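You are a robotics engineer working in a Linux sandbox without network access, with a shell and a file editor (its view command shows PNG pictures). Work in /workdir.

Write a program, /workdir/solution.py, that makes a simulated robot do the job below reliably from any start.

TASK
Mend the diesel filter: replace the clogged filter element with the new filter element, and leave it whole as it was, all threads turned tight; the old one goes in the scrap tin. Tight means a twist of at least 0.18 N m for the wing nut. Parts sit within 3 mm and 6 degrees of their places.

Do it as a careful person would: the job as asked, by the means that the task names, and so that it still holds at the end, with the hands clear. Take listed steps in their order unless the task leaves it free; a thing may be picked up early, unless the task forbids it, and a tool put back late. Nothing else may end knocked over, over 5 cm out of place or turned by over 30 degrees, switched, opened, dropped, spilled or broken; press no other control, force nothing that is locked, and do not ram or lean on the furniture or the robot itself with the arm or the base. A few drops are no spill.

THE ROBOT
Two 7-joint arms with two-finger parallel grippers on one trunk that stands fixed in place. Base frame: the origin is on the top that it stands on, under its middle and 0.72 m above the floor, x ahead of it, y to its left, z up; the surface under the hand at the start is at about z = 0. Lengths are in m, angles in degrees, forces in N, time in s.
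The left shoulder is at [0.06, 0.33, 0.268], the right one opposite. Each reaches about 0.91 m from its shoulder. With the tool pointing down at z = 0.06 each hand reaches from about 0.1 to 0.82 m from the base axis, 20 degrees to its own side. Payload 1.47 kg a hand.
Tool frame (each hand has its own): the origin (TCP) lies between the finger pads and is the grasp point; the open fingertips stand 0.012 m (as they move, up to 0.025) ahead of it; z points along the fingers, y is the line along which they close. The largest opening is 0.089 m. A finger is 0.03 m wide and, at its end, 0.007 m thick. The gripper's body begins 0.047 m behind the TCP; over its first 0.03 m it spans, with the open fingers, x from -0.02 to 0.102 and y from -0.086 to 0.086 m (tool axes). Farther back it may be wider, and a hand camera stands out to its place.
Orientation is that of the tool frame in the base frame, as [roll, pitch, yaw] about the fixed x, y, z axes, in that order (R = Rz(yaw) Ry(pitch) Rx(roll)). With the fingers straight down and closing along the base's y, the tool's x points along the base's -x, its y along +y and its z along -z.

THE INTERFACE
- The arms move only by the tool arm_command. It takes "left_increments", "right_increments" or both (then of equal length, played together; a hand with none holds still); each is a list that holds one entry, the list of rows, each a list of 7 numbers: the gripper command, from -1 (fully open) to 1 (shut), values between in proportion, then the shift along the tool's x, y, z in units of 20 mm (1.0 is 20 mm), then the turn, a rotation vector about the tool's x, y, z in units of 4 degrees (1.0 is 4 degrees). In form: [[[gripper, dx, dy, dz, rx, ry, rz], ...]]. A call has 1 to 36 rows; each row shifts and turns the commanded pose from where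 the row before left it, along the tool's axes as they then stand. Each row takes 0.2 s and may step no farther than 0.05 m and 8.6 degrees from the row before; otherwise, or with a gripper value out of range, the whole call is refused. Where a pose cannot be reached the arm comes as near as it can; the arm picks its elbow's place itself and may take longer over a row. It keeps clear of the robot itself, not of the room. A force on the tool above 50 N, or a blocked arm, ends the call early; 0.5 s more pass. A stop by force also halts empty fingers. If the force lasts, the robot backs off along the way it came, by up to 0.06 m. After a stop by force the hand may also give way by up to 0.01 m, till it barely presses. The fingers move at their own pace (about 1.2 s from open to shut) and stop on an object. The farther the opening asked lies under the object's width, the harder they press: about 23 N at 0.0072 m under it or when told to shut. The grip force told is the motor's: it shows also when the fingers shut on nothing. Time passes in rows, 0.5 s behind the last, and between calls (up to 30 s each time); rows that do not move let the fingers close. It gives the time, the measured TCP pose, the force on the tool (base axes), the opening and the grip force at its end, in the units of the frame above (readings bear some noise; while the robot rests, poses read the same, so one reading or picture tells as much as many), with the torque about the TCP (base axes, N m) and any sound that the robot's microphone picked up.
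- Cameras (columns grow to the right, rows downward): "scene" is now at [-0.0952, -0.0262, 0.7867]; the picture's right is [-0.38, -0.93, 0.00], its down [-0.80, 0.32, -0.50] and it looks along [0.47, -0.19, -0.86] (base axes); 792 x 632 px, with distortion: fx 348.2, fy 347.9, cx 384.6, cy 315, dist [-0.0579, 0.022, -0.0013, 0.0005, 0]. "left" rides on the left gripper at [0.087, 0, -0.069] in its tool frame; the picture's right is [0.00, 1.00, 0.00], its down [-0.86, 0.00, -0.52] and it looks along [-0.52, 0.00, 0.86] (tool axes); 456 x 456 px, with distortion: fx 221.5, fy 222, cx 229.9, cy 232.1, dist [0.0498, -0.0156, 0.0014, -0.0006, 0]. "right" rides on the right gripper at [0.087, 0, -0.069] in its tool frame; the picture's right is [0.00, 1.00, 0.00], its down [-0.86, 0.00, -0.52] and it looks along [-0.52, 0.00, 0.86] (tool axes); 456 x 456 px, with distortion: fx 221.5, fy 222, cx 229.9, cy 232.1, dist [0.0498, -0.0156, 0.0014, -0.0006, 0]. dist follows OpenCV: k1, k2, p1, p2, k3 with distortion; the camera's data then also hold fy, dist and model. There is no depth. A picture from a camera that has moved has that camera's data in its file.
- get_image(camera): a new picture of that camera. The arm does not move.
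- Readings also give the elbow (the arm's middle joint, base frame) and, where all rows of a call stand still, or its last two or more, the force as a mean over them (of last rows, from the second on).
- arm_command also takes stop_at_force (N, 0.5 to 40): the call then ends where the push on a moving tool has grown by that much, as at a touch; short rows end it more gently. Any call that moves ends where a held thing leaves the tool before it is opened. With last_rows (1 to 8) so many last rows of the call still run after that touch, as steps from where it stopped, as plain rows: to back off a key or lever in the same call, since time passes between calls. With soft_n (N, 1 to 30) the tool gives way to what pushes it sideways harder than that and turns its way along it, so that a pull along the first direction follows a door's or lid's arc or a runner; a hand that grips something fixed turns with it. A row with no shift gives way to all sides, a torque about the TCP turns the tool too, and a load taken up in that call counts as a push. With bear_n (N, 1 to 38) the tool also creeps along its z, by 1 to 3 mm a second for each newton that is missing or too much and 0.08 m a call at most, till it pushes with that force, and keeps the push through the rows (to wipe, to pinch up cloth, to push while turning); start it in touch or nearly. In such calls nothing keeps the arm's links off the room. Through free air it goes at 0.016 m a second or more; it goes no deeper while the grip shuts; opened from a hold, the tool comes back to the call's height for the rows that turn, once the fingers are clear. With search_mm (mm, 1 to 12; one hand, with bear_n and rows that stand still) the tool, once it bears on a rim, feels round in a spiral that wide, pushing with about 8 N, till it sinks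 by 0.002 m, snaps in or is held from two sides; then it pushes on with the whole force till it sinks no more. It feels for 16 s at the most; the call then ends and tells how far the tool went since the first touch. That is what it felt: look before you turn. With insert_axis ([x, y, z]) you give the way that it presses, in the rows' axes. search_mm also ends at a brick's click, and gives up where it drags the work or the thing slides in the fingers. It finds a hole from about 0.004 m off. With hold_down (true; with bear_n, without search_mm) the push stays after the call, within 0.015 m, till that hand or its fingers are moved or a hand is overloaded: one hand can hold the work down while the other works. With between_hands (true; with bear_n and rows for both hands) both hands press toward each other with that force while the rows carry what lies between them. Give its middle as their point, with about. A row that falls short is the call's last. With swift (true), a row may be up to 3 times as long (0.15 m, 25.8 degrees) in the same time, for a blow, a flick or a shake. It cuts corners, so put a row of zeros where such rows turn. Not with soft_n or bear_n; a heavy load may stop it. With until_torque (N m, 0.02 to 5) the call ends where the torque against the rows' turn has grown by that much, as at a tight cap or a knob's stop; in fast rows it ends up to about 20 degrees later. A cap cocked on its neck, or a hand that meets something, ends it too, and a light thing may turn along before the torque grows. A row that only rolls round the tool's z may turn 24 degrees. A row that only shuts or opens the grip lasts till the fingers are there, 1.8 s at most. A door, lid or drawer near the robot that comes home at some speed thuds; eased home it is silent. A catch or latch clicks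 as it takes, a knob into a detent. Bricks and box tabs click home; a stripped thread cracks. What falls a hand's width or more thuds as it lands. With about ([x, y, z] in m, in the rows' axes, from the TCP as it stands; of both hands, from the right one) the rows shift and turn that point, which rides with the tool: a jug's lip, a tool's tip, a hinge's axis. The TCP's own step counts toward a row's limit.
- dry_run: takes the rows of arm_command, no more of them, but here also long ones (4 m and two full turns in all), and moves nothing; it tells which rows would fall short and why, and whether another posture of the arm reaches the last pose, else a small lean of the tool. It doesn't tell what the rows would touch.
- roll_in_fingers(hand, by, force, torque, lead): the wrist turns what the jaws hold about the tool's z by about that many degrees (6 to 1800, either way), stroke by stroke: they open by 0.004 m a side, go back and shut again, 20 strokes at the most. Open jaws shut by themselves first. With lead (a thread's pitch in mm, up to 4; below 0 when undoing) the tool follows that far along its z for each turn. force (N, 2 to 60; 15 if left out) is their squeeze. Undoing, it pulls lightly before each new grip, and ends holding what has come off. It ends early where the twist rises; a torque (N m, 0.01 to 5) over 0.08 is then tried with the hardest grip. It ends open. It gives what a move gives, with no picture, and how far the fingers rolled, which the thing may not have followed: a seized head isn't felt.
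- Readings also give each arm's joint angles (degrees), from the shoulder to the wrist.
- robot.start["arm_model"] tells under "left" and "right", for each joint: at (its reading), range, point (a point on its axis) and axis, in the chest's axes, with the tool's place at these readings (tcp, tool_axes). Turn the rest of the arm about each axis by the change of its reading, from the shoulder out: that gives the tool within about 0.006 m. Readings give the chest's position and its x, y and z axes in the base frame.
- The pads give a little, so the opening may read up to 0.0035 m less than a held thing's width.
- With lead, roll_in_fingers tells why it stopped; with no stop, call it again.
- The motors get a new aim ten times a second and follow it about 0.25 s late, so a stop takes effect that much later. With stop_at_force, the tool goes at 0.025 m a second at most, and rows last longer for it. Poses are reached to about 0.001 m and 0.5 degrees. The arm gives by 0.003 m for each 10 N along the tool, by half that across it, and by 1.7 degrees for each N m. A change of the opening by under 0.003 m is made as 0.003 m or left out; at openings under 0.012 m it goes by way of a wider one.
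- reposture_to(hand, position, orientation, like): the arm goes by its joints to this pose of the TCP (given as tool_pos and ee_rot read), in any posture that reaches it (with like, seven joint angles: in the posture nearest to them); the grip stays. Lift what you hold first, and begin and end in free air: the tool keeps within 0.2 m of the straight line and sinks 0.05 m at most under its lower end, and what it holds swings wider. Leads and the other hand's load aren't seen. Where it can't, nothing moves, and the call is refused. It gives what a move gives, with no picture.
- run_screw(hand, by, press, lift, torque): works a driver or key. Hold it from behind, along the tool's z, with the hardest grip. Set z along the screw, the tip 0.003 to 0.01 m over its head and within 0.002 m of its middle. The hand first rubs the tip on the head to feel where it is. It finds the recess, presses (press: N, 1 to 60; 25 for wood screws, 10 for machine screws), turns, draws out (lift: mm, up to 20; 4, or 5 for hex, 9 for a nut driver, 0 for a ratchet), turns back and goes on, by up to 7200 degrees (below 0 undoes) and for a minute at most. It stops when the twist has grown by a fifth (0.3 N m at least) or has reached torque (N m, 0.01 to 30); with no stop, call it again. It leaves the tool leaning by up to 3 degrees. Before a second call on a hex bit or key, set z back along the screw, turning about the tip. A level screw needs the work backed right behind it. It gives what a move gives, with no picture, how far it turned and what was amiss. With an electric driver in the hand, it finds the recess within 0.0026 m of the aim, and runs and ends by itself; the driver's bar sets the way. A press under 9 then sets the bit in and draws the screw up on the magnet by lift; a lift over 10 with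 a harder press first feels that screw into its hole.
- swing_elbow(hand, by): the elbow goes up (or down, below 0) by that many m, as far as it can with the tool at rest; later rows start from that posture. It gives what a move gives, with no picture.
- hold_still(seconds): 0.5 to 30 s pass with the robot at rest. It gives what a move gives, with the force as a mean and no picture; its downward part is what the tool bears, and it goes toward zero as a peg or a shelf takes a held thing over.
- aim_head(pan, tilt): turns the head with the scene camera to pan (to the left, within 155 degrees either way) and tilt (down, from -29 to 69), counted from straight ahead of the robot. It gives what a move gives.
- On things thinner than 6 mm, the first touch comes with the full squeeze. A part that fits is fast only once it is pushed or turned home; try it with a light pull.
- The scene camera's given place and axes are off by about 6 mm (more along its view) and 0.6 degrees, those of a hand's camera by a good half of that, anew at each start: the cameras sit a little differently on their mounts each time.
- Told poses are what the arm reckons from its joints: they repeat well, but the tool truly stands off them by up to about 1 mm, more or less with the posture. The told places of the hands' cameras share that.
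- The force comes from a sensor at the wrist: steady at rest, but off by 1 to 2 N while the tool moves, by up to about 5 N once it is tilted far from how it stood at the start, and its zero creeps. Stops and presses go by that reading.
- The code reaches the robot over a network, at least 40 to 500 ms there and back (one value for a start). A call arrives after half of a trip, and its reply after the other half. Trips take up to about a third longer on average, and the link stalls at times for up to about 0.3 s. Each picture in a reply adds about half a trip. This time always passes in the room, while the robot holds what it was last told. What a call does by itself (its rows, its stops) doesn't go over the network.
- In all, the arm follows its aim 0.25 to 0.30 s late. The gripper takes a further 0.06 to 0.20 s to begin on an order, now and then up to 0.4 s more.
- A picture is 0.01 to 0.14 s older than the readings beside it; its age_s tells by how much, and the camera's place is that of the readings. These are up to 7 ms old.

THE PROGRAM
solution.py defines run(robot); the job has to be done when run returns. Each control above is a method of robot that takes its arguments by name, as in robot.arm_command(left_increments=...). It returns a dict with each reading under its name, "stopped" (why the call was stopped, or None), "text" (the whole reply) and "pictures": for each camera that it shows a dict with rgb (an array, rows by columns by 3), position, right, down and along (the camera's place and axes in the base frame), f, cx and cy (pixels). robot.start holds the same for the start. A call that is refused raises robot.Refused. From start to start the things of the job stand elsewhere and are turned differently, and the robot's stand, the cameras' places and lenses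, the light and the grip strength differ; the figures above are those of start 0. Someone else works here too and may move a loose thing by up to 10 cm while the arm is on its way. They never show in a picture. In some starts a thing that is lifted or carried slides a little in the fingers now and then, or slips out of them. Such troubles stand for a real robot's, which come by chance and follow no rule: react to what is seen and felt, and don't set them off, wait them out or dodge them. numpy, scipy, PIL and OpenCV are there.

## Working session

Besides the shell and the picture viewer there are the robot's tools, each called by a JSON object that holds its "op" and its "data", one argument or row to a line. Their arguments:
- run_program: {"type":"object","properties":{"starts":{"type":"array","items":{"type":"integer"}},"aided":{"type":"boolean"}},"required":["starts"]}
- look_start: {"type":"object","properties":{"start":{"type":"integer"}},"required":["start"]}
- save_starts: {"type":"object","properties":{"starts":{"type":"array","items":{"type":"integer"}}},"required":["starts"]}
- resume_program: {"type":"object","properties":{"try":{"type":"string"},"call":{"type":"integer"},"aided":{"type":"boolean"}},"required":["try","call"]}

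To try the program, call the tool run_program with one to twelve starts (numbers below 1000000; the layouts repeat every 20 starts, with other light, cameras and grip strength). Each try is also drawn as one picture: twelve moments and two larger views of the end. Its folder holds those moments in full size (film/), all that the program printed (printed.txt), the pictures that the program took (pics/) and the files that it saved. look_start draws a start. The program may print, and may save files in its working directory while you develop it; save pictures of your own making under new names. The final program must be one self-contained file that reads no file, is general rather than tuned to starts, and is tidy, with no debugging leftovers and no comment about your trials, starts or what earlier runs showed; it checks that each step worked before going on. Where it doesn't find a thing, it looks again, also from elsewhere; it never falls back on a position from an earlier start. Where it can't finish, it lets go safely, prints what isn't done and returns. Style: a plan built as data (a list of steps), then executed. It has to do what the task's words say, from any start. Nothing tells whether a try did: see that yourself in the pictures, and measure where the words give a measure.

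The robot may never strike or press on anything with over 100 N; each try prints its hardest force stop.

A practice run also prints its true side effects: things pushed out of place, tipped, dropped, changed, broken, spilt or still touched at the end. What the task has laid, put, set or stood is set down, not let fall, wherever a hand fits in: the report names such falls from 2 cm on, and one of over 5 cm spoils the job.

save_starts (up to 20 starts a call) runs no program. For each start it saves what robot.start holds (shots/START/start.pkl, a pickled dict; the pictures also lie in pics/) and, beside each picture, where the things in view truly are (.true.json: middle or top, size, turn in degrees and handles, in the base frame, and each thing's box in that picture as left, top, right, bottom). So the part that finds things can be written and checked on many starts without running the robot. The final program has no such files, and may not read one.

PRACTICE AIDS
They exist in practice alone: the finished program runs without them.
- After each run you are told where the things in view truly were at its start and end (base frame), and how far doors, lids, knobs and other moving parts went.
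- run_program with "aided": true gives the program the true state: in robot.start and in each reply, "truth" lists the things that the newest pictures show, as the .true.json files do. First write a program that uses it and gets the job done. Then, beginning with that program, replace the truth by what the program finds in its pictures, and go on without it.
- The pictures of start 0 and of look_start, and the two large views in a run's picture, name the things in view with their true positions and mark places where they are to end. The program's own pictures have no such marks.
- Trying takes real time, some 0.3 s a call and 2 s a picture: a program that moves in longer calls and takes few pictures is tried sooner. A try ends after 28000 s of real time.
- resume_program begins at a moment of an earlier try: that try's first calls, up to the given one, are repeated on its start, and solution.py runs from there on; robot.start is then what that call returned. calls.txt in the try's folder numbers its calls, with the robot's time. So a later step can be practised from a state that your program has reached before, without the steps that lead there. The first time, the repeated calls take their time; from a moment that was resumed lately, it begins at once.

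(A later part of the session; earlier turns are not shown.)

```bash
cd /workdir && wc -l src/*.py && cat src/10_geometry.py src/30_motion.py
```

```text
  232 src/10_geometry.py
  402 src/20_vision.py
  169 src/30_motion.py
  277 src/40_bench.py
  584 src/50_job.py
 1664 total
from contextlib import suppress
from dataclasses import dataclass
from functools import cached_property, lru_cache
from itertools import chain, islice, product
from typing import NamedTuple

import cv2
import numpy as np
from scipy.spatial.transform import Rotation

MM = 0.001
UP = np.array([0.0, 0.0, 1.0])


# ---------------------------------------------------------------- geometry

def turn(axes, degrees):
    return Rotation.from_euler(axes, degrees, degrees=True).as_matrix()


def at(point, z):
    """The point moved to the height z."""
    return np.array([point[0], point[1], z], float)


def length(vectors):
    return np.sqrt(np.einsum('...i,...i', vectors, vectors))


def unit(vectors):
    return vectors / np.maximum(length(vectors), 1e-12)[..., None]


def heading(vector):
    return float(np.degrees(np.arctan2(vector[1], vector[0])))


def wrapped(degrees, period=360):
    return (degrees + period / 2) % period - period / 2


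def lattice(*axes):
    return np.stack(np.meshgrid(*axes, indexing='ij'), -1).reshape(-1, len(axes))


def patch(middle, half, spacing):
    """A square grid of spots (x, y) round the middle."""
    return middle[:2] + lattice(*[np.arange(-half, half + 1e-6, spacing)] * 2)


class Pose:
    """A frame: its origin and its axes (as columns) in the frame above it."""

    def __init__(self, origin=(0, 0, 0), axes=np.eye(3)):
        self.origin, self.axes = np.array(origin, float), np.array(axes, float)

    def outward(self, points):
        return points @ self.axes.T + self.origin

    def inward(self, points):
        return (points - self.origin) @ self.axes

    def __matmul__(self, other):
        return Pose(self.outward(other.origin), self.axes @ other.axes)

    def inverse(self):
        return Pose(-self.origin @ self.axes, self.axes.T)

    def nudged(self, step):
        """Shifted by step[:3] and turned about its origin by the rotation vector step[3:]."""
        return Pose(self.origin + step[:3], Rotation.from_rotvec(step[3:]).as_matrix() @ self.axes)

    @property
    def tilt(self):
        return float(np.degrees(np.arccos(np.clip(self.axes[2, 2], -1, 1))))


# ---------------------------------------------------------------- shapes

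class Piece:
    """A solid made from an outline (mm, counter-clockwise, across and up).

    The outline is swept round the z axis, or round a rectangular core of the given half
    sides. With a thickness it is a flat blade in the xz plane instead, mirrored in x.
    So many last corners of the outline as `dark` tells lie too deep inside to be seen.
    """
    CELL = 0.25 * MM
    RIM = 0.02

    def __init__(self, outline, core=(0, 0), thickness=0, dark=0, place=Pose()):
        self.outline, self.core = np.array(outline, float) * MM, np.array(core, float) * MM
        self.thickness, self.lit, self.place = thickness * MM, self.outline[:len(outline) - dark], place
        self.corner = np.array([-self.RIM, self.outline[:, 1].min() - self.RIM])
        cells = np.ceil((self.outline.max(0) + self.RIM - self.corner) / self.CELL).astype(int)
        solid = np.zeros(cells[::-1], np.uint8)
        for side in (1, -1):
            cv2.fillPoly(solid, [np.rint((self.outline * [side, 1] - self.corner) / self.CELL).astype(np.int32)], 1)
        outside, inside = (cv2.distanceTransform(m, cv2.DIST_L2, 5) for m in (1 - solid, solid))
        self.chart = (outside - np.maximum(inside - 1, 0)).T * self.CELL

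    def distance(self, points):
        """Signed distance from the surface."""
        p = self.place.inward(points)
        x, y = np.abs(p[..., 0]), np.abs(p[..., 1])
        across = x if self.thickness else np.hypot(np.maximum(x - self.core[0], 0), np.maximum(y - self.core[1], 0))
        i, j = (across - self.corner[0]) / self.CELL, (p[..., 2] - self.corner[1]) / self.CELL
        ic, jc = np.minimum(i, self.chart.shape[0] - 1), np.clip(j, 0, self.chart.shape[1] - 1)
        distance = self.chart[(ic + 0.5).astype(int), (jc + 0.5).astype(int)] + np.hypot(i - ic, j - jc) * self.CELL
        return np.maximum(distance, y - self.thickness / 2) if self.thickness else distance

    def sides(self):
        return zip(self.outline, np.roll(self.outline, -1, 0))

    def ring(self, radius, z, spacing):
        count = 4 * int(np.clip(np.ceil(1.6 * radius / spacing), 1 if self.core.any() else 3, 16))
        angles = (np.arange(count) + 0.5) * 2 * np.pi / count
        rays = np.c_[np.cos(angles), np.sin(angles)]
        corners = np.c_[radius / np.cos(np.pi / count) * rays + np.sign(rays) * self.core, np.full(count, z)]
        return list(zip(corners, np.roll(corners, -1, 0)))

    def creases(self, spacing):
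        """The sharp edges, as pairs of end points."""
        if self.thickness:
            half = self.thickness / 2
            return [(np.array([m * a[0], y0, a[1]]), np.array([m * c[0], y1, c[1]])) for a, b in self.sides()
                    for m in (1, -1) for y0, c, y1 in ((half, b, half), (-half, b, -half), (half, a, -half))]
        return [line for radius, z in self.lit if radius > 0 for line in self.ring(radius, z, spacing)]

    def contours(self, eye):
        """The lines along which the swept faces turn away from the eye, as pairs of end points."""
        if self.thickness or self.core.any():
            return []
        eye, lines = self.place.inward(eye), []
        for (r0, z0), (r1, z1) in self.sides():
            if z1 - z0 > 2.5 * MM:
                cosine = (r0 + (r1 - r0) * (eye[2] - z0) / (z1 - z0)) / max(np.hypot(eye[0], eye[1]), 1e-9)
                for angle in np.arctan2(eye[1], eye[0]) + np.arccos(cosine) * np.array([1, -1]) if abs(cosine) < 1 else ():
                    ray = np.array([np.cos(angle), np.sin(angle), 0])
                    lines.append((r0 * ray + z0 * UP, r1 * ray + z1 * UP))
        return lines

    def strokes(self, lines, spacing):
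        """Cuts lines into short strokes: their middles and their spans."""
        middles, spans = [np.zeros((0, 3))], [np.zeros((0, 3))]
        for a, b in lines:
            count = max(1, round(length(b - a) / spacing))
            middles.append(a + np.outer((np.arange(count) + 0.5) / count, b - a))
            spans.append(np.tile((b - a) / count, (count, 1)))
        return self.place.outward(np.vstack(middles)), np.vstack(spans) @ self.place.axes.T

    def faces(self, spacing):
        """Points spread over the surface, with their outward normals."""
        if self.thickness:
            middle = self.outline.mean(0)
            spots = np.vstack([[middle], middle + 0.6 * (self.outline - middle)])
            found = [(m * x, s * self.thickness / 2, z, 0, s, 0) for x, z in spots for m in (1, -1) for s in (1, -1)]
        else:
            found = []
            for a, b in self.sides():
                count, (dr, dz) = round(length(b - a) / spacing + 0.2), unit(b - a)
                for radius, z in a + np.outer((np.arange(count) + 0.5) / max(count, 1), b - a):
                    if radius > 0:
                        middles = self.strokes(self.ring(radius, z, spacing), spacing)
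                        points, spans = self.place.inward(middles[0]), unit(middles[1] @ self.place.axes)
                        found += list(np.c_[points, dz * spans[:, 1], -dz * spans[:, 0], np.full(len(points), -dr)])
        found = np.array(found).reshape(-1, 6)
        return self.place.outward(found[:, :3]), found[:, 3:] @ self.place.axes.T


class Shape:
    """A rigid thing made of pieces; its origin is the middle of its foot."""

    def __init__(self, *pieces, spacing):
        self.pieces, self.spacing = pieces, spacing * MM
        self.creases = self._join(p.strokes(p.creases(self.spacing), self.spacing) for p in pieces)
        self.skin, self.normals = self._join(p.faces(2 * self.spacing) for p in pieces)
        self.hull = np.vstack([self.creases[0], self.skin])
        self.middle = UP * (self.hull[:, 2].max() + self.hull[:, 2].min()) / 2
        self.height = self.hull[:, 2].max()
        self.radius = length(self.hull[:, :2]).max()
        self.reach = length(self.hull - self.middle).max()

    @staticmethod
    def _join(pairs):
        return tuple(np.vstack(column) for column in zip(*pairs))

    def distance(self, points):
        return np.min([piece.distance(points) for piece in self.pieces], axis=0)

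    def edges(self, eye):
        """The strokes that may show as edges from the eye: their middles and their spans."""
        return self._join([self.creases] + [p.strokes(p.contours(eye), self.spacing) for p in self.pieces])

    def hides(self, points, eye, steps=24):
        """Whether the shape stands between each of the points and the eye."""
        rays = unit(eye - points)
        nearest = np.sum((self.middle - points) * rays, -1)
        chord = np.sqrt(np.maximum(self.reach ** 2 - length(self.middle - points) ** 2 + nearest ** 2, 0))
        first, last = np.maximum(nearest - chord, 0.8 * MM), nearest + chord
        crossing, hidden = np.flatnonzero(last > first), np.zeros(len(points), bool)
        way = first[crossing, None] + (last - first)[crossing, None] * np.linspace(0, 1, steps) ** 1.6
        marched = points[crossing, None] + way[..., None] * rays[crossing, None]
        hidden[crossing] = (self.distance(marched) < -0.3 * MM).any(-1)
        return hidden


def tube(inner, outer, height):
    return [(inner, 0), (outer, 0), (outer, height), (inner, height)]


def nipple(side):
    outline = [(0, 35), (9, 35), (9, 50), (4.5, 50), (4.5, 68), (0, 68)]
    return Piece(outline, place=Pose(28.5 * MM * UP, turn('y', 90 * side)))


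def bolt_hole(x, y):
    return Piece([(0, 11), (4.5, 12), (0, 12)], place=Pose((x * MM, y * MM, 0)))


NUT = Shape(Piece([(5.1, 0), (10.4, 0), (8.6, 12), (5.1, 12)]),
            Piece([(9.6, 2.6), (20, 6.3), (24.5, 16.6), (21, 23.5), (13.6, 23.1), (8.4, 12)], thickness=4), spacing=2)
WASHER = Shape(Piece(tube(6, 14.9, 5)), spacing=2)
COVER = Shape(Piece([(32.5, 6), (37, 6), (37, 0), (40, 0), (40, 8.7), (36.1, 9), (35.8, 47.6), (32.3, 54), (12, 54),
                     (12, 69), (6, 69), (6, 50), (32.5, 50)], dark=2), spacing=4)
PLATE = Shape(Piece([(5.7, 0), (21.8, 0), (22, 2.8), (10, 3), (9.8, 14), (5.7, 14)]), spacing=2.5)
ELEMENT = Shape(Piece([(9.4, 0), (25.9, 0), (25.9, 2.4), (25.9, 67.6), (25.9, 70), (9.4, 70)]), spacing=4)
BODY = Shape(Piece(tube(0, 1, 12), core=(69, 44)),
             Piece([(0, 12), (35.7, 12), (35.7, 62), (31.4, 62), (31.4, 20), (0, 20)]),
             Piece([(0, 20), (5, 20), (5, 136), (3.3, 138), (0, 138)]),
             nipple(1), nipple(-1), *(bolt_hole(x, y) for x in (57, -57) for y in (32, -32)), spacing=4)
TIN = Shape(Piece([(0, 0), (9, 0), (10.5, 35), (7.5, 34.5), (6.4, 3), (0, 3)], core=(44.4, 39.4)), spacing=6)
BOARD = Shape(Piece(tube(0, 1, 15), core=(162.5, 133.5)), spacing=12)


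# ---------------------------------------------------------------- motion

FULLY_OPEN = 0.0887
PLAY = np.diag([0.0004] * 3 + [0.004] * 3) ** 2     # the variance with which an arm rests off its aim


class Trouble(Exception):
    """Something did not go as it should."""


class Stance(NamedTuple):
    """A pose of the tool and an opening of its jaws.

    At yaw 0 the tool points down and closes along y, with its camera on the robot's side.
    Lean tips it about the line along which it closes, so that the camera rises.
    """
    position: np.ndarray
    yaw: float
    lean: float = 0.0
    opening: float = FULLY_OPEN
    roll: float = 0.0

    @property
    def pose(self):
        return Pose(self.position, turn('ZXY', [self.yaw, self.roll, 180 + self.lean]))

    def but(self, **changes):
        return self._replace(**changes)

    def posed(self, pose):
        """The stance with that pose, and with its yaw wound like this one's."""
        yaw, roll, pitch = Rotation.from_matrix(pose.axes).as_euler('ZXY', degrees=True)
        return Stance(pose.origin, self.yaw + wrapped(yaw - self.yaw), wrapped(pitch - 180), self.opening, roll)

    def gap(self, pose):
        """How far the stance is from the pose; a degree counts as a millimetre."""
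        step = pose.inverse() @ self.pose
        return length(step.origin) + np.degrees(Rotation.from_matrix(step.axes).magnitude()) * MM

    def shifted(self, step):
        return self.but(position=self.position + step)

    def at_height(self, z):
        return self.but(position=at(self.position, z))

    def toward(self, goal, step=0.03, swing=8.0):
        """The stances on the straight way to the goal, at most step (m) and swing (degrees) apart."""
        first, last = (np.array([*s.position, s.yaw, s.lean, s.roll]) for s in (self, goal))
        count = int(np.ceil(max(length((last - first)[:3]) / step, length((last - first)[3:]) / swing, 1) - 1e-6))
        return [Stance(row[:3].round(4), row[3], row[4], goal.opening, row[5]) for row in np.linspace(first, last, count + 1)[1:]]

    def through(self, goals, step=0.03, swing=8.0):
        return [stance for start, goal in zip([self, *goals], goals) for stance in start.toward(goal, step, swing)]


@lru_cache(maxsize=None)
def hand_hull(millimetres):
    """Points on the fingers, the gripper, its camera and the wrist, in the tool's frame, at that opening."""
    gap, tip, parts = millimetres * MM / 2, fingertip(millimetres * MM), []
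    for back in np.arange(0, tip + 0.047, 0.006):
        outer = min(gap + np.interp(back, *FINGER.T), 0.086)
        parts.append(lattice(np.linspace(-0.015, 0.015, 5), [-outer, -gap, gap, outer], [tip - back]))
    parts.append(lattice([-0.023, 0, 0.023], np.linspace(-0.088, 0.088, 13), [-0.045, -0.061, -0.077]))
    parts.append(lattice(np.linspace(0.04, 0.105, 5), np.linspace(-0.06, 0.06, 9), [-0.045, -0.077]))
    parts.append(lattice([-0.044, 0.05, 0.105], np.linspace(-0.06, 0.06, 7), [-0.09, -0.11, -0.135, -0.16]))
    parts.append(lattice([-0.05, 0, 0.05], [-0.05, 0, 0.05], np.linspace(-0.32, -0.185, 6)))
    return np.vstack(parts)


def outline(stance):
    """The hand's hull in that stance, in the base frame."""
    return stance.pose.outward(hand_hull(round(stance.opening / MM)))


class Hand:
    """One arm with its gripper and its camera.

    The arm adds each step to its aim, which it doesn't tell; so the aim is kept count of here.
    """

    def __init__(self, robot, side):
        self.robot, self.side, self.reading, self.mount = robot, side, robot.start, Mount()
        self.reset(Stance(np.zeros(3), 0).posed(self.pose))

    def read(self, name):
        return np.array(self.reading[f'{self.side}_{name}'], float)

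    @property
    def pose(self):
        return Pose(self.read('tool_pos'), turn('xyz', self.read('ee_rot')))

    @property
    def opening(self):
        return float(self.read('width'))

    def miss(self, stance):
        return stance.gap(self.pose)

    def reset(self, aim):
        """Begins the count anew from a guess at the aim."""
        self.aim, self.anchor, self.doubt = aim, aim.position, 3 * PLAY

    def reckon(self):
        """Trues the aim by the reading, as a Kalman filter does; for use in free air."""
        pose, aim, lever = self.pose, self.aim.pose, np.eye(6)
        lever[:3, 3:] = np.cross(np.eye(3), aim.origin - self.anchor).T
        doubt = lever @ self.doubt @ lever.T + 0.05 * PLAY
        gain = doubt @ np.linalg.inv(doubt + PLAY)
        error = np.r_[pose.origin - aim.origin, Rotation.from_matrix(pose.axes @ aim.axes.T).as_rotvec()]
        self.aim, self.anchor, self.doubt = self.aim.posed(aim.nudged(gain @ error)), aim.origin, doubt - gain @ doubt

    def rows(self, path):
        rows = []
        for before, after in zip([self.aim, *path], path):
            step = before.pose.inverse() @ after.pose
            spin = Rotation.from_matrix(step.axes).as_rotvec(degrees=True)
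            rows.append([max(1 - 2 * after.opening / FULLY_OPEN, -1), *step.origin / 0.02, *spin / 4])
        return {f'{self.side}_increments': [np.round(rows, 6).tolist()]}

    def follow(self, path, **guard):
        """Goes through the stances; False if the guard (stop_at_force on an upright way, until_torque) ended that."""
        for first in range(0, len(path), 36):
            start, leg = self.aim, path[first:first + 36]
            self.reading = self.robot.arm_command(**self.rows(leg), **guard)
            self.aim, stopped, text = leg[-1], self.reading['stopped'], self.reading['text']
            if "on the row's line" in text:
                self.aim = min(leg, key=self.miss).at_height(self.pose.origin[2])
                self.doubt = self.doubt + PLAY * [0.3, 0.3, 3, 0, 0, 0]
                return False
            if stopped or 'out of reach' in text or self.miss(self.aim) > 8 * MM:
                self.reset(min([start, *leg], key=self.miss).posed(self.pose).but(opening=leg[-1].opening))
                if 'grew' in text:
                    return False
                raise Trouble(f'the {self.side} arm did not get there: {stopped or "out of reach"}')
        return True

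    def move(self, goal, step=0.03, swing=8.0, **guard):
        return self.follow(self.aim.toward(goal, step, swing), **guard)

    def set_jaws(self, opening):
        self.move(self.aim.but(opening=opening))

    def feel_down(self, z, step, force):
        """Sinks toward the height z till the force tells of a touch; gives how far above z that was."""
        self.move(self.aim.at_height(z), step, stop_at_force=force)
        return self.aim.position[2] - z

    def rest(self, seconds=0.5):
        self.reading = self.robot.hold_still(seconds=seconds)

    def reaches(self, goals):
        """Whether the arm can go through these stances from where it is."""
        try:
            return 'fall short' not in self.robot.dry_run(**self.rows(self.aim.through(goals, 0.2, 45)))['text']
        except self.robot.Refused:
            return False

    def reposture(self, goal, joints):
        """Goes to the stance by the joints, into the posture nearest to the given joint angles."""
        orientation = Rotation.from_matrix(goal.pose.axes).as_euler('xyz', degrees=True)
        self.reading = self.robot.reposture_to(hand=self.side, position=goal.position.tolist(),
                                               orientation=orientation.tolist(), like=joints.tolist())
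        self.reset(goal.but(opening=self.aim.opening).posed(self.pose))

    def look(self):
        picture = self.robot.get_image(camera=self.side)['pictures'][self.side]
        return View(picture, self.mount, self.pose, self.opening)
```

```bash
cd /workdir && cat src/40_bench.py
```

```text
# ---------------------------------------------------------------- the things and the room between them

def ways_up(step, most):
    """Attitudes of a round thing, about so many degrees apart, up to the given tilt."""
    found = []
    for tilt in np.arange(0, most + 1, step):
        span = 180 if tilt == most else 360
        yaws = np.linspace(0, span, max(1, round(span * np.sin(np.radians(tilt)) / step)), endpoint=False)
        found += [turn('ZY', [yaw, tilt]) for yaw in yaws]
    return found


NUT_TILTS = [(x, 0) for x in range(-150, 181, 30)] + [(0, y) for y in (-55, -28, 28, 55)]


@dataclass(frozen=True)
class Kind:
    """How a thing looks and how it is handled; heights count from its foot."""
    title: str
    shape: Shape
    materials: tuple
    attitudes: list            # the ways in which it may lie
    seat: float = 0.0          # how far over the foot of the filter body it sits
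    hold: float = 0.0          # the height of the grasp point when it is taken upright
    mouth: float = 0.0         # the height at which its hole begins to fit the stud closely
    rights: float = 20.0       # the tilt from which it rocks upright by itself
    period: float = 30.0       # the turn about its axis from one way to grip it to the next
    either_end: bool = False   # whether it is the same upside down

    @property
    def round(self):
        return self.period < 90


def element(title, materials):
    return Kind(title, ELEMENT, materials, ways_up(18, 90), 0.020, 0.075, either_end=True)


KINDS = {
    'nut': Kind('wing nut', NUT, ('steel',), [turn('ZXY', [yaw, *tilt]) for yaw in range(0, 180, 20) for tilt in NUT_TILTS],
                0.130, 0.038, rights=30, period=180),
    'washer': Kind('copper washer', WASHER, ('copper',), ways_up(22.5, 90), 0.125, 0.0257, rights=60, either_end=True),
    'cover': Kind('filter cover', COVER, ('paint',), ways_up(22.5, 180), 0.0555, 0.084, 0.050, rights=25),
    'plate': Kind('pressure plate', PLATE, ('brass',), ways_up(22.5, 180), 0.090, 0.029, rights=70),
    'old': element('clogged filter element', ('soot',)),
    'new': element('new filter element', ('paper', 'steel')),
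    'tin': Kind('scrap tin', TIN, ('steel',), [turn('z', yaw) for yaw in range(0, 180, 12)], period=180),
    'body': Kind('filter body', BODY, ('steel',), [turn('z', yaw) for yaw in range(0, 180, 5)], period=180),
}

UPRIGHT = 8                 # a thing tilted less than this stands
ON_ITS_SIDE = 97            # the tilt at which a thing that was upside down is laid on the way to standing
YAW_RANGE = (-265, 30)      # what the right wrist turns through
SHOULDER = (0.06, -0.33)    # the right one
EASY_REACH = 0.63           # how far from there the hand still has some play
GRAZE = 3 * MM              # heights are known so much better than places
AMPLE = 12 * MM             # more room than this is no better


def windings(first, period):
    """The yaws within the wrist's range that lie a multiple of the period from the first."""
    low, high = YAW_RANGE
    return np.arange(low + (first - low) % period, high + 1e-6, period)


def thickness(thing, pose):
    """The opening at which the fingers of a tool at that pose meet the thing."""
    x, y, z = pose.inward(thing.points).T
    return 2 * float(np.abs(y[(np.abs(x) < 0.015) & (z < 0.0242)]).max(initial=0))


def bites(thing, pose):
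    """Where jaws with the axes of that pose would hold the thing between two facing spots, well within their pads.

    Gives the drawbacks, the grasp points, and the openings with which to come down to them.
    """
    x, y, z = pose.inward(thing.points).T
    across, tips = lattice(np.linspace(-0.56, 0.56, 5) * thing.shape.reach, np.linspace(z.min(), z.max(), 16) + 3 * MM).T
    inset = np.minimum(0.015 - np.abs(x - across[:, None]), tips[:, None] - z)
    faces, lows, highs = [], [], []
    for side in (1, -1):
        face = np.where(inset > -MM, side * y, -1).max(1)
        contact = (inset > 2.5 * MM) & (side * y > face[:, None] - 0.6 * MM)
        faces.append(side * face)
        lows.append([np.where(contact, along, 1).min(1) for along in (x, z)])
        highs.append([np.where(contact, along, -1).max(1) for along in (x, z)])
    low, high, width, middle = np.max(lows, 0).T, np.min(highs, 0).T, faces[0] - faces[1], np.mean(faces, 0)
    skew = length(np.maximum(low - high, 0))
    spot = np.clip(np.c_[across, tips - 0.014], np.minimum(low, high), np.maximum(low, high))
    positions = pose.outward(np.c_[across, middle, tips - [fingertip(w) for w in width]])
    lowest = pose.outward(np.c_[across, middle, tips])[:, 2] - 0.015 * abs(pose.axes[2, 0])
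    passed = np.where(thing.points[:, 2] > lowest[:, None] - MM, np.abs(y - middle[:, None]), 0).max(1)
    openings = np.minimum(np.ceil(2 * passed / 0.004) * 0.004 + 0.01, FULLY_OPEN)
    sound = (skew < 0.3 * width) & (width > 3 * MM) & (passed < 0.0415) & (tips - z.min() < 0.062) & (tips - spot[:, 1] < 0.03)
    sound &= lowest > thing.points[:, 2].min()
    costs = (0.2 * length(spot - np.c_[across, tips - 0.016]) + 0.06 * length(spot) + skew) / MM
    return costs[sound], positions[sound], openings[sound]


def approaches(thing, leans):
    """Stances at the thing's middle, from all sides and with these leans, each with what its jaws could bite."""
    axes = thing.pose.axes
    for yaw, lean in product(windings(heading(axes[:, 2 if abs(axes[2, 2]) < 0.99 else 0]), 15), leans):
        stance = Stance(thing.middle, yaw, lean)
        costs, positions, openings = bites(thing, stance.pose)
        yield stance, costs + (lean / 25) ** 2, positions, openings


def footprint(load, lean):
    """The point under the middle of a load, from the grasp point at yaw 0 and that lean, and its radius round it."""
    points = Stance(np.zeros(3), 0, lean).pose.outward(load.points)
    foot = at((points.min(0) + points.max(0)) / 2, points[:, 2].min())
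    return foot, length((points - foot)[:, :2]).max()


class Bench:
    """What is known of the things on the bench, and where that leaves room for the hand."""

    def __init__(self):
        self.board, self.things = None, {}

    def others(self, *names):
        return [thing for name, thing in self.things.items() if name not in names]

    def seat(self, name):
        """The part as it sits in the whole filter."""
        return Thing(KINDS[name].shape, self.things['body'].pose @ Pose(KINDS[name].seat * UP))

    @property
    def stud_top(self):
        return self.things['body'].pose.outward(BODY.height * UP)

    def on_stud(self, thing):
        return length((thing.pose.origin - self.stud_top)[:2]) < 6 * MM and thing.pose.tilt < 2 * UPRIGHT

    def threaded(self, name):
        """Whether the part is known to be on the stud."""
        return name in self.things and self.on_stud(self.things[name])

    def note(self, name, thing):
        """Notes where a thing is; what is on the stud goes along with the filter body."""
        if name == 'body':
            motion = thing.pose @ self.things[name].pose.inverse()
            self.things.update({part: old.carried(motion) for part, old in self.things.items() if self.on_stud(old)})
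        self.things[name] = thing

    def stands(self, name):
        """Whether the thing stands upright on the board or beside it."""
        thing = self.things[name]
        inside = 'tin' in self.things and self.in_tin(thing)
        return thing.pose.tilt < UPRIGHT and thing.pose.origin[2] < BOARD.height + 2 * MM and not inside

    def levelled(self, name, thing):
        """A nearly upright thing, made quite so and set on the floor that it is near."""
        floors = np.array([0, BOARD.height, BOARD.height + 0.012, self.seat(name).pose.origin[2]])
        z = thing.middle[2] - thing.shape.middle[2]
        floor = floors[np.argmin(np.abs(floors - z))]
        return upright(thing.shape, thing.middle, floor if abs(floor - z) < 2.5 * MM else z, heading(thing.pose.axes[:, 0]))

    def in_tin(self, thing):
        return bool(np.all(np.abs(self.things['tin'].pose.inward(thing.middle)) < [0.04, 0.035, 0.05]))

    @staticmethod
    def room(clouds, things, ample=AMPLE):
        """For each cloud of points, its least distance from the things."""
        points = clouds.reshape(-1, 3)
        gaps = np.full(len(points), ample)
        for thing in things:
            near = np.flatnonzero(length(points - thing.middle) < thing.shape.reach + ample)
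            gaps[near] = np.minimum(gaps[near], thing.distance(points[near]))
        return gaps.reshape(clouds.shape[:-1]).min(-1)

    def drawback(self, stance, positions, things):
        """What speaks against the stance at each of the positions, in mm of room; infinite where the hand doesn't fit.

        Nothing is known of what stands round the board, so the hand had better be high where it is far out.
        """
        clouds = outline(stance.but(position=GRAZE * UP)) + positions[:, None]
        room, lowest = self.room(clouds, things), clouds[:, clouds[0, :, 2] < clouds[0, :, 2].min() + 0.02]
        ground = np.minimum(self.room(lowest, [self.board]), lowest[..., 2].min(-1))
        beyond = self.board.distance(clouds[:, ::7] * [1, 1, 0] + 0.007 * UP)
        exposed = np.mean((beyond > 0) * np.maximum(0.06 + beyond - clouds[:, ::7, 2], 0), -1)
        return np.where((room > 1.5 * MM) & (ground > GRAZE), (0.3 * exposed - room) / MM, np.inf)

    def plain_grips(self, name, thing):
        """The ways to take the part from above where it stands as that thing, each with its drawback."""
        kind = KINDS[name]
        position = thing.pose.outward(kind.hold * UP)
        yaws = windings(heading(thing.pose.axes[:, 0]) if not kind.round else 0, kind.period)
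        width = thickness(thing, Stance(position, yaws[0]).pose)
        if self.on_stud(thing):
            return [(0, Stance(position, yaws[yaws < 10].max(), 0, width + 0.016))]
        grips = [(penalty + 0.005 * abs(yaw), Stance(position, yaw, 0, width + slack))
                 for yaw in yaws for slack, penalty in ((0.016, 0), (0.008, 5))]
        return [(penalty + self.drawback(grip, position[None], self.others(name))[0], grip) for penalty, grip in grips]

    def roomy(self, name, options):
        """Those of the options (a drawback, a grip on the part, and more) that have room, about the best first."""
        options, others = sorted(options, key=lambda option: option[0]), self.others(name)
        for first in range(0, len(options), 150):
            yield from best_first([(cost + self.drawback(grip, grip.position[None], others)[0], grip, *more)
                                   for cost, grip, *more in options[first:first + 150]])

    def pinches(self, name):
        """The ways to take a part from straight above however it lies, the best first."""
        return self.roomy(name, [(cost, stance.but(position=position, opening=opening))
                                 for stance, *found in approaches(self.things[name], [0]) for cost, position, opening in zip(*found)])

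    def turnings(self, name):
        """The ways to bring a part nearer to standing, the best first: a grip, and the lean at which to let go."""
        kind, thing, options = KINDS[name], self.things[name], []
        leans = np.arange(-50, 76, 5)
        ups = np.array([Stance(UP, 0, lean).pose.axes[2] for lean in leans]).T
        for stance, costs, positions, openings in approaches(thing, range(-40, 61, 10)):
            load = thing.carried(stance.pose.inverse())
            cosines = load.pose.axes[:, 2] @ ups
            tilts = np.degrees(np.arccos(np.clip(np.abs(cosines) if kind.either_end else cosines, -1, 1)))
            gains = np.where(tilts <= kind.rights, 0.5 * tilts, 60 + 0.3 * np.abs(tilts - ON_ITS_SIDE)) + (leans / 25) ** 2
            clear = np.min(hand_hull(0) @ ups, 0) - np.min(load.points @ ups, 0) + stance.pose.inward(positions) @ ups
            totals = np.where(clear > 0, costs[:, None] + gains, np.inf)
            options += [(total.min(), stance.but(position=position, opening=opening), leans[total.argmin()])
                        for total, position, opening in zip(totals, positions, openings) if np.isfinite(total.min())]
        return self.roomy(name, options)

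    def landings(self, load, stance, spots, drawbacks, yaws, things):
        """Stances with that lean and opening that stand the load (in the tool's frame) on one of the spots."""
        foot, sample, found = footprint(load, stance.lean)[0], load.points[::1 + len(load.points) // 150], []
        for yaw in yaws if len(spots) else ():
            positions = spots - turn('z', yaw) @ foot
            turned = stance.but(position=GRAZE * UP, yaw=yaw)
            costs = drawbacks + self.drawback(turned, positions, things) + 0.005 * abs(yaw - stance.yaw)
            costs[self.room(turned.pose.outward(sample) + positions[:, None], things) < 2 * MM] = np.inf
            for _ in range(3):
                best = np.argmin(costs)
                found.append((costs[best], stance.but(position=positions[best], yaw=yaw)))
                costs[length(spots - spots[best]) < 0.06] = np.inf
        return found

    def free_spots(self, radius, things):
        """The spots of the board that may have room for something of that radius, and their drawbacks."""
        spots = board_spots(self.board, 0.75 * radius + 2 * MM, 0.012)
        free = self.room(spots[:, None] + np.outer(np.arange(0.001, 0.07, 0.006), UP), things, radius + 0.03) - radius
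        inset = np.min(BOARD.hull.max(0)[:2] - np.abs(self.board.pose.inward(spots)[:, :2]), -1) - radius
        stretch = np.maximum(length(spots[:, :2] - SHOULDER) - EASY_REACH, 0)
        drawbacks = 20 * length((spots - self.stud_top)[:, :2]) + 0.4 * (stretch - free - np.minimum(inset, 0.015)) / MM
        return spots[free > -0.3 * radius], (drawbacks - np.minimum(np.minimum(free, inset), 0) / MM)[free > -0.3 * radius]

    def on_board(self, name, load, stance):
        """The ways to stand the part on a free spot of the board, the best first; one spot is kept for the cover."""
        def handy(goal):
            landed = load.carried(goal.pose)
            standing = upright(load.shape, landed.middle, BOARD.height, heading(landed.pose.axes[:, 0]))
            return any(cost < -3 for cost, _ in self.plain_grips(name, standing))

        things, booked = self.others(name), []
        if 'tin' in self.things:
            things.append(Thing(ELEMENT, self.things['tin'].pose))
        if name != 'cover' and self.threaded('cover'):
            spots, drawbacks = self.free_spots(COVER.radius, things)
            booked = [Thing(COVER, Pose(spot)) for spot in spots[np.argsort(drawbacks)[:1]]]
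        spots, drawbacks = self.free_spots(footprint(load, stance.lean)[1], things + booked)
        goals = best_first(self.landings(load, stance, spots, drawbacks, windings(0, 45), things))
        return chain(filter(handy, goals), goals)

    def into_tin(self, name, load, stance):
        """The ways to stand the part in the middle of the tin, the best first."""
        tin = self.things['tin'].pose
        yaws = windings(heading(tin.axes[:, 0]), 45)
        return best_first(self.landings(load, stance, tin.outward(3 * MM * UP)[None], 0, yaws, self.others(name)))


def best_first(options):
    """The options that have a finite drawback, without it, in its order."""
    return [option[1:] if len(option) > 2 else option[1]
            for option in sorted(options, key=lambda option: option[0]) if np.isfinite(option[0])]
```

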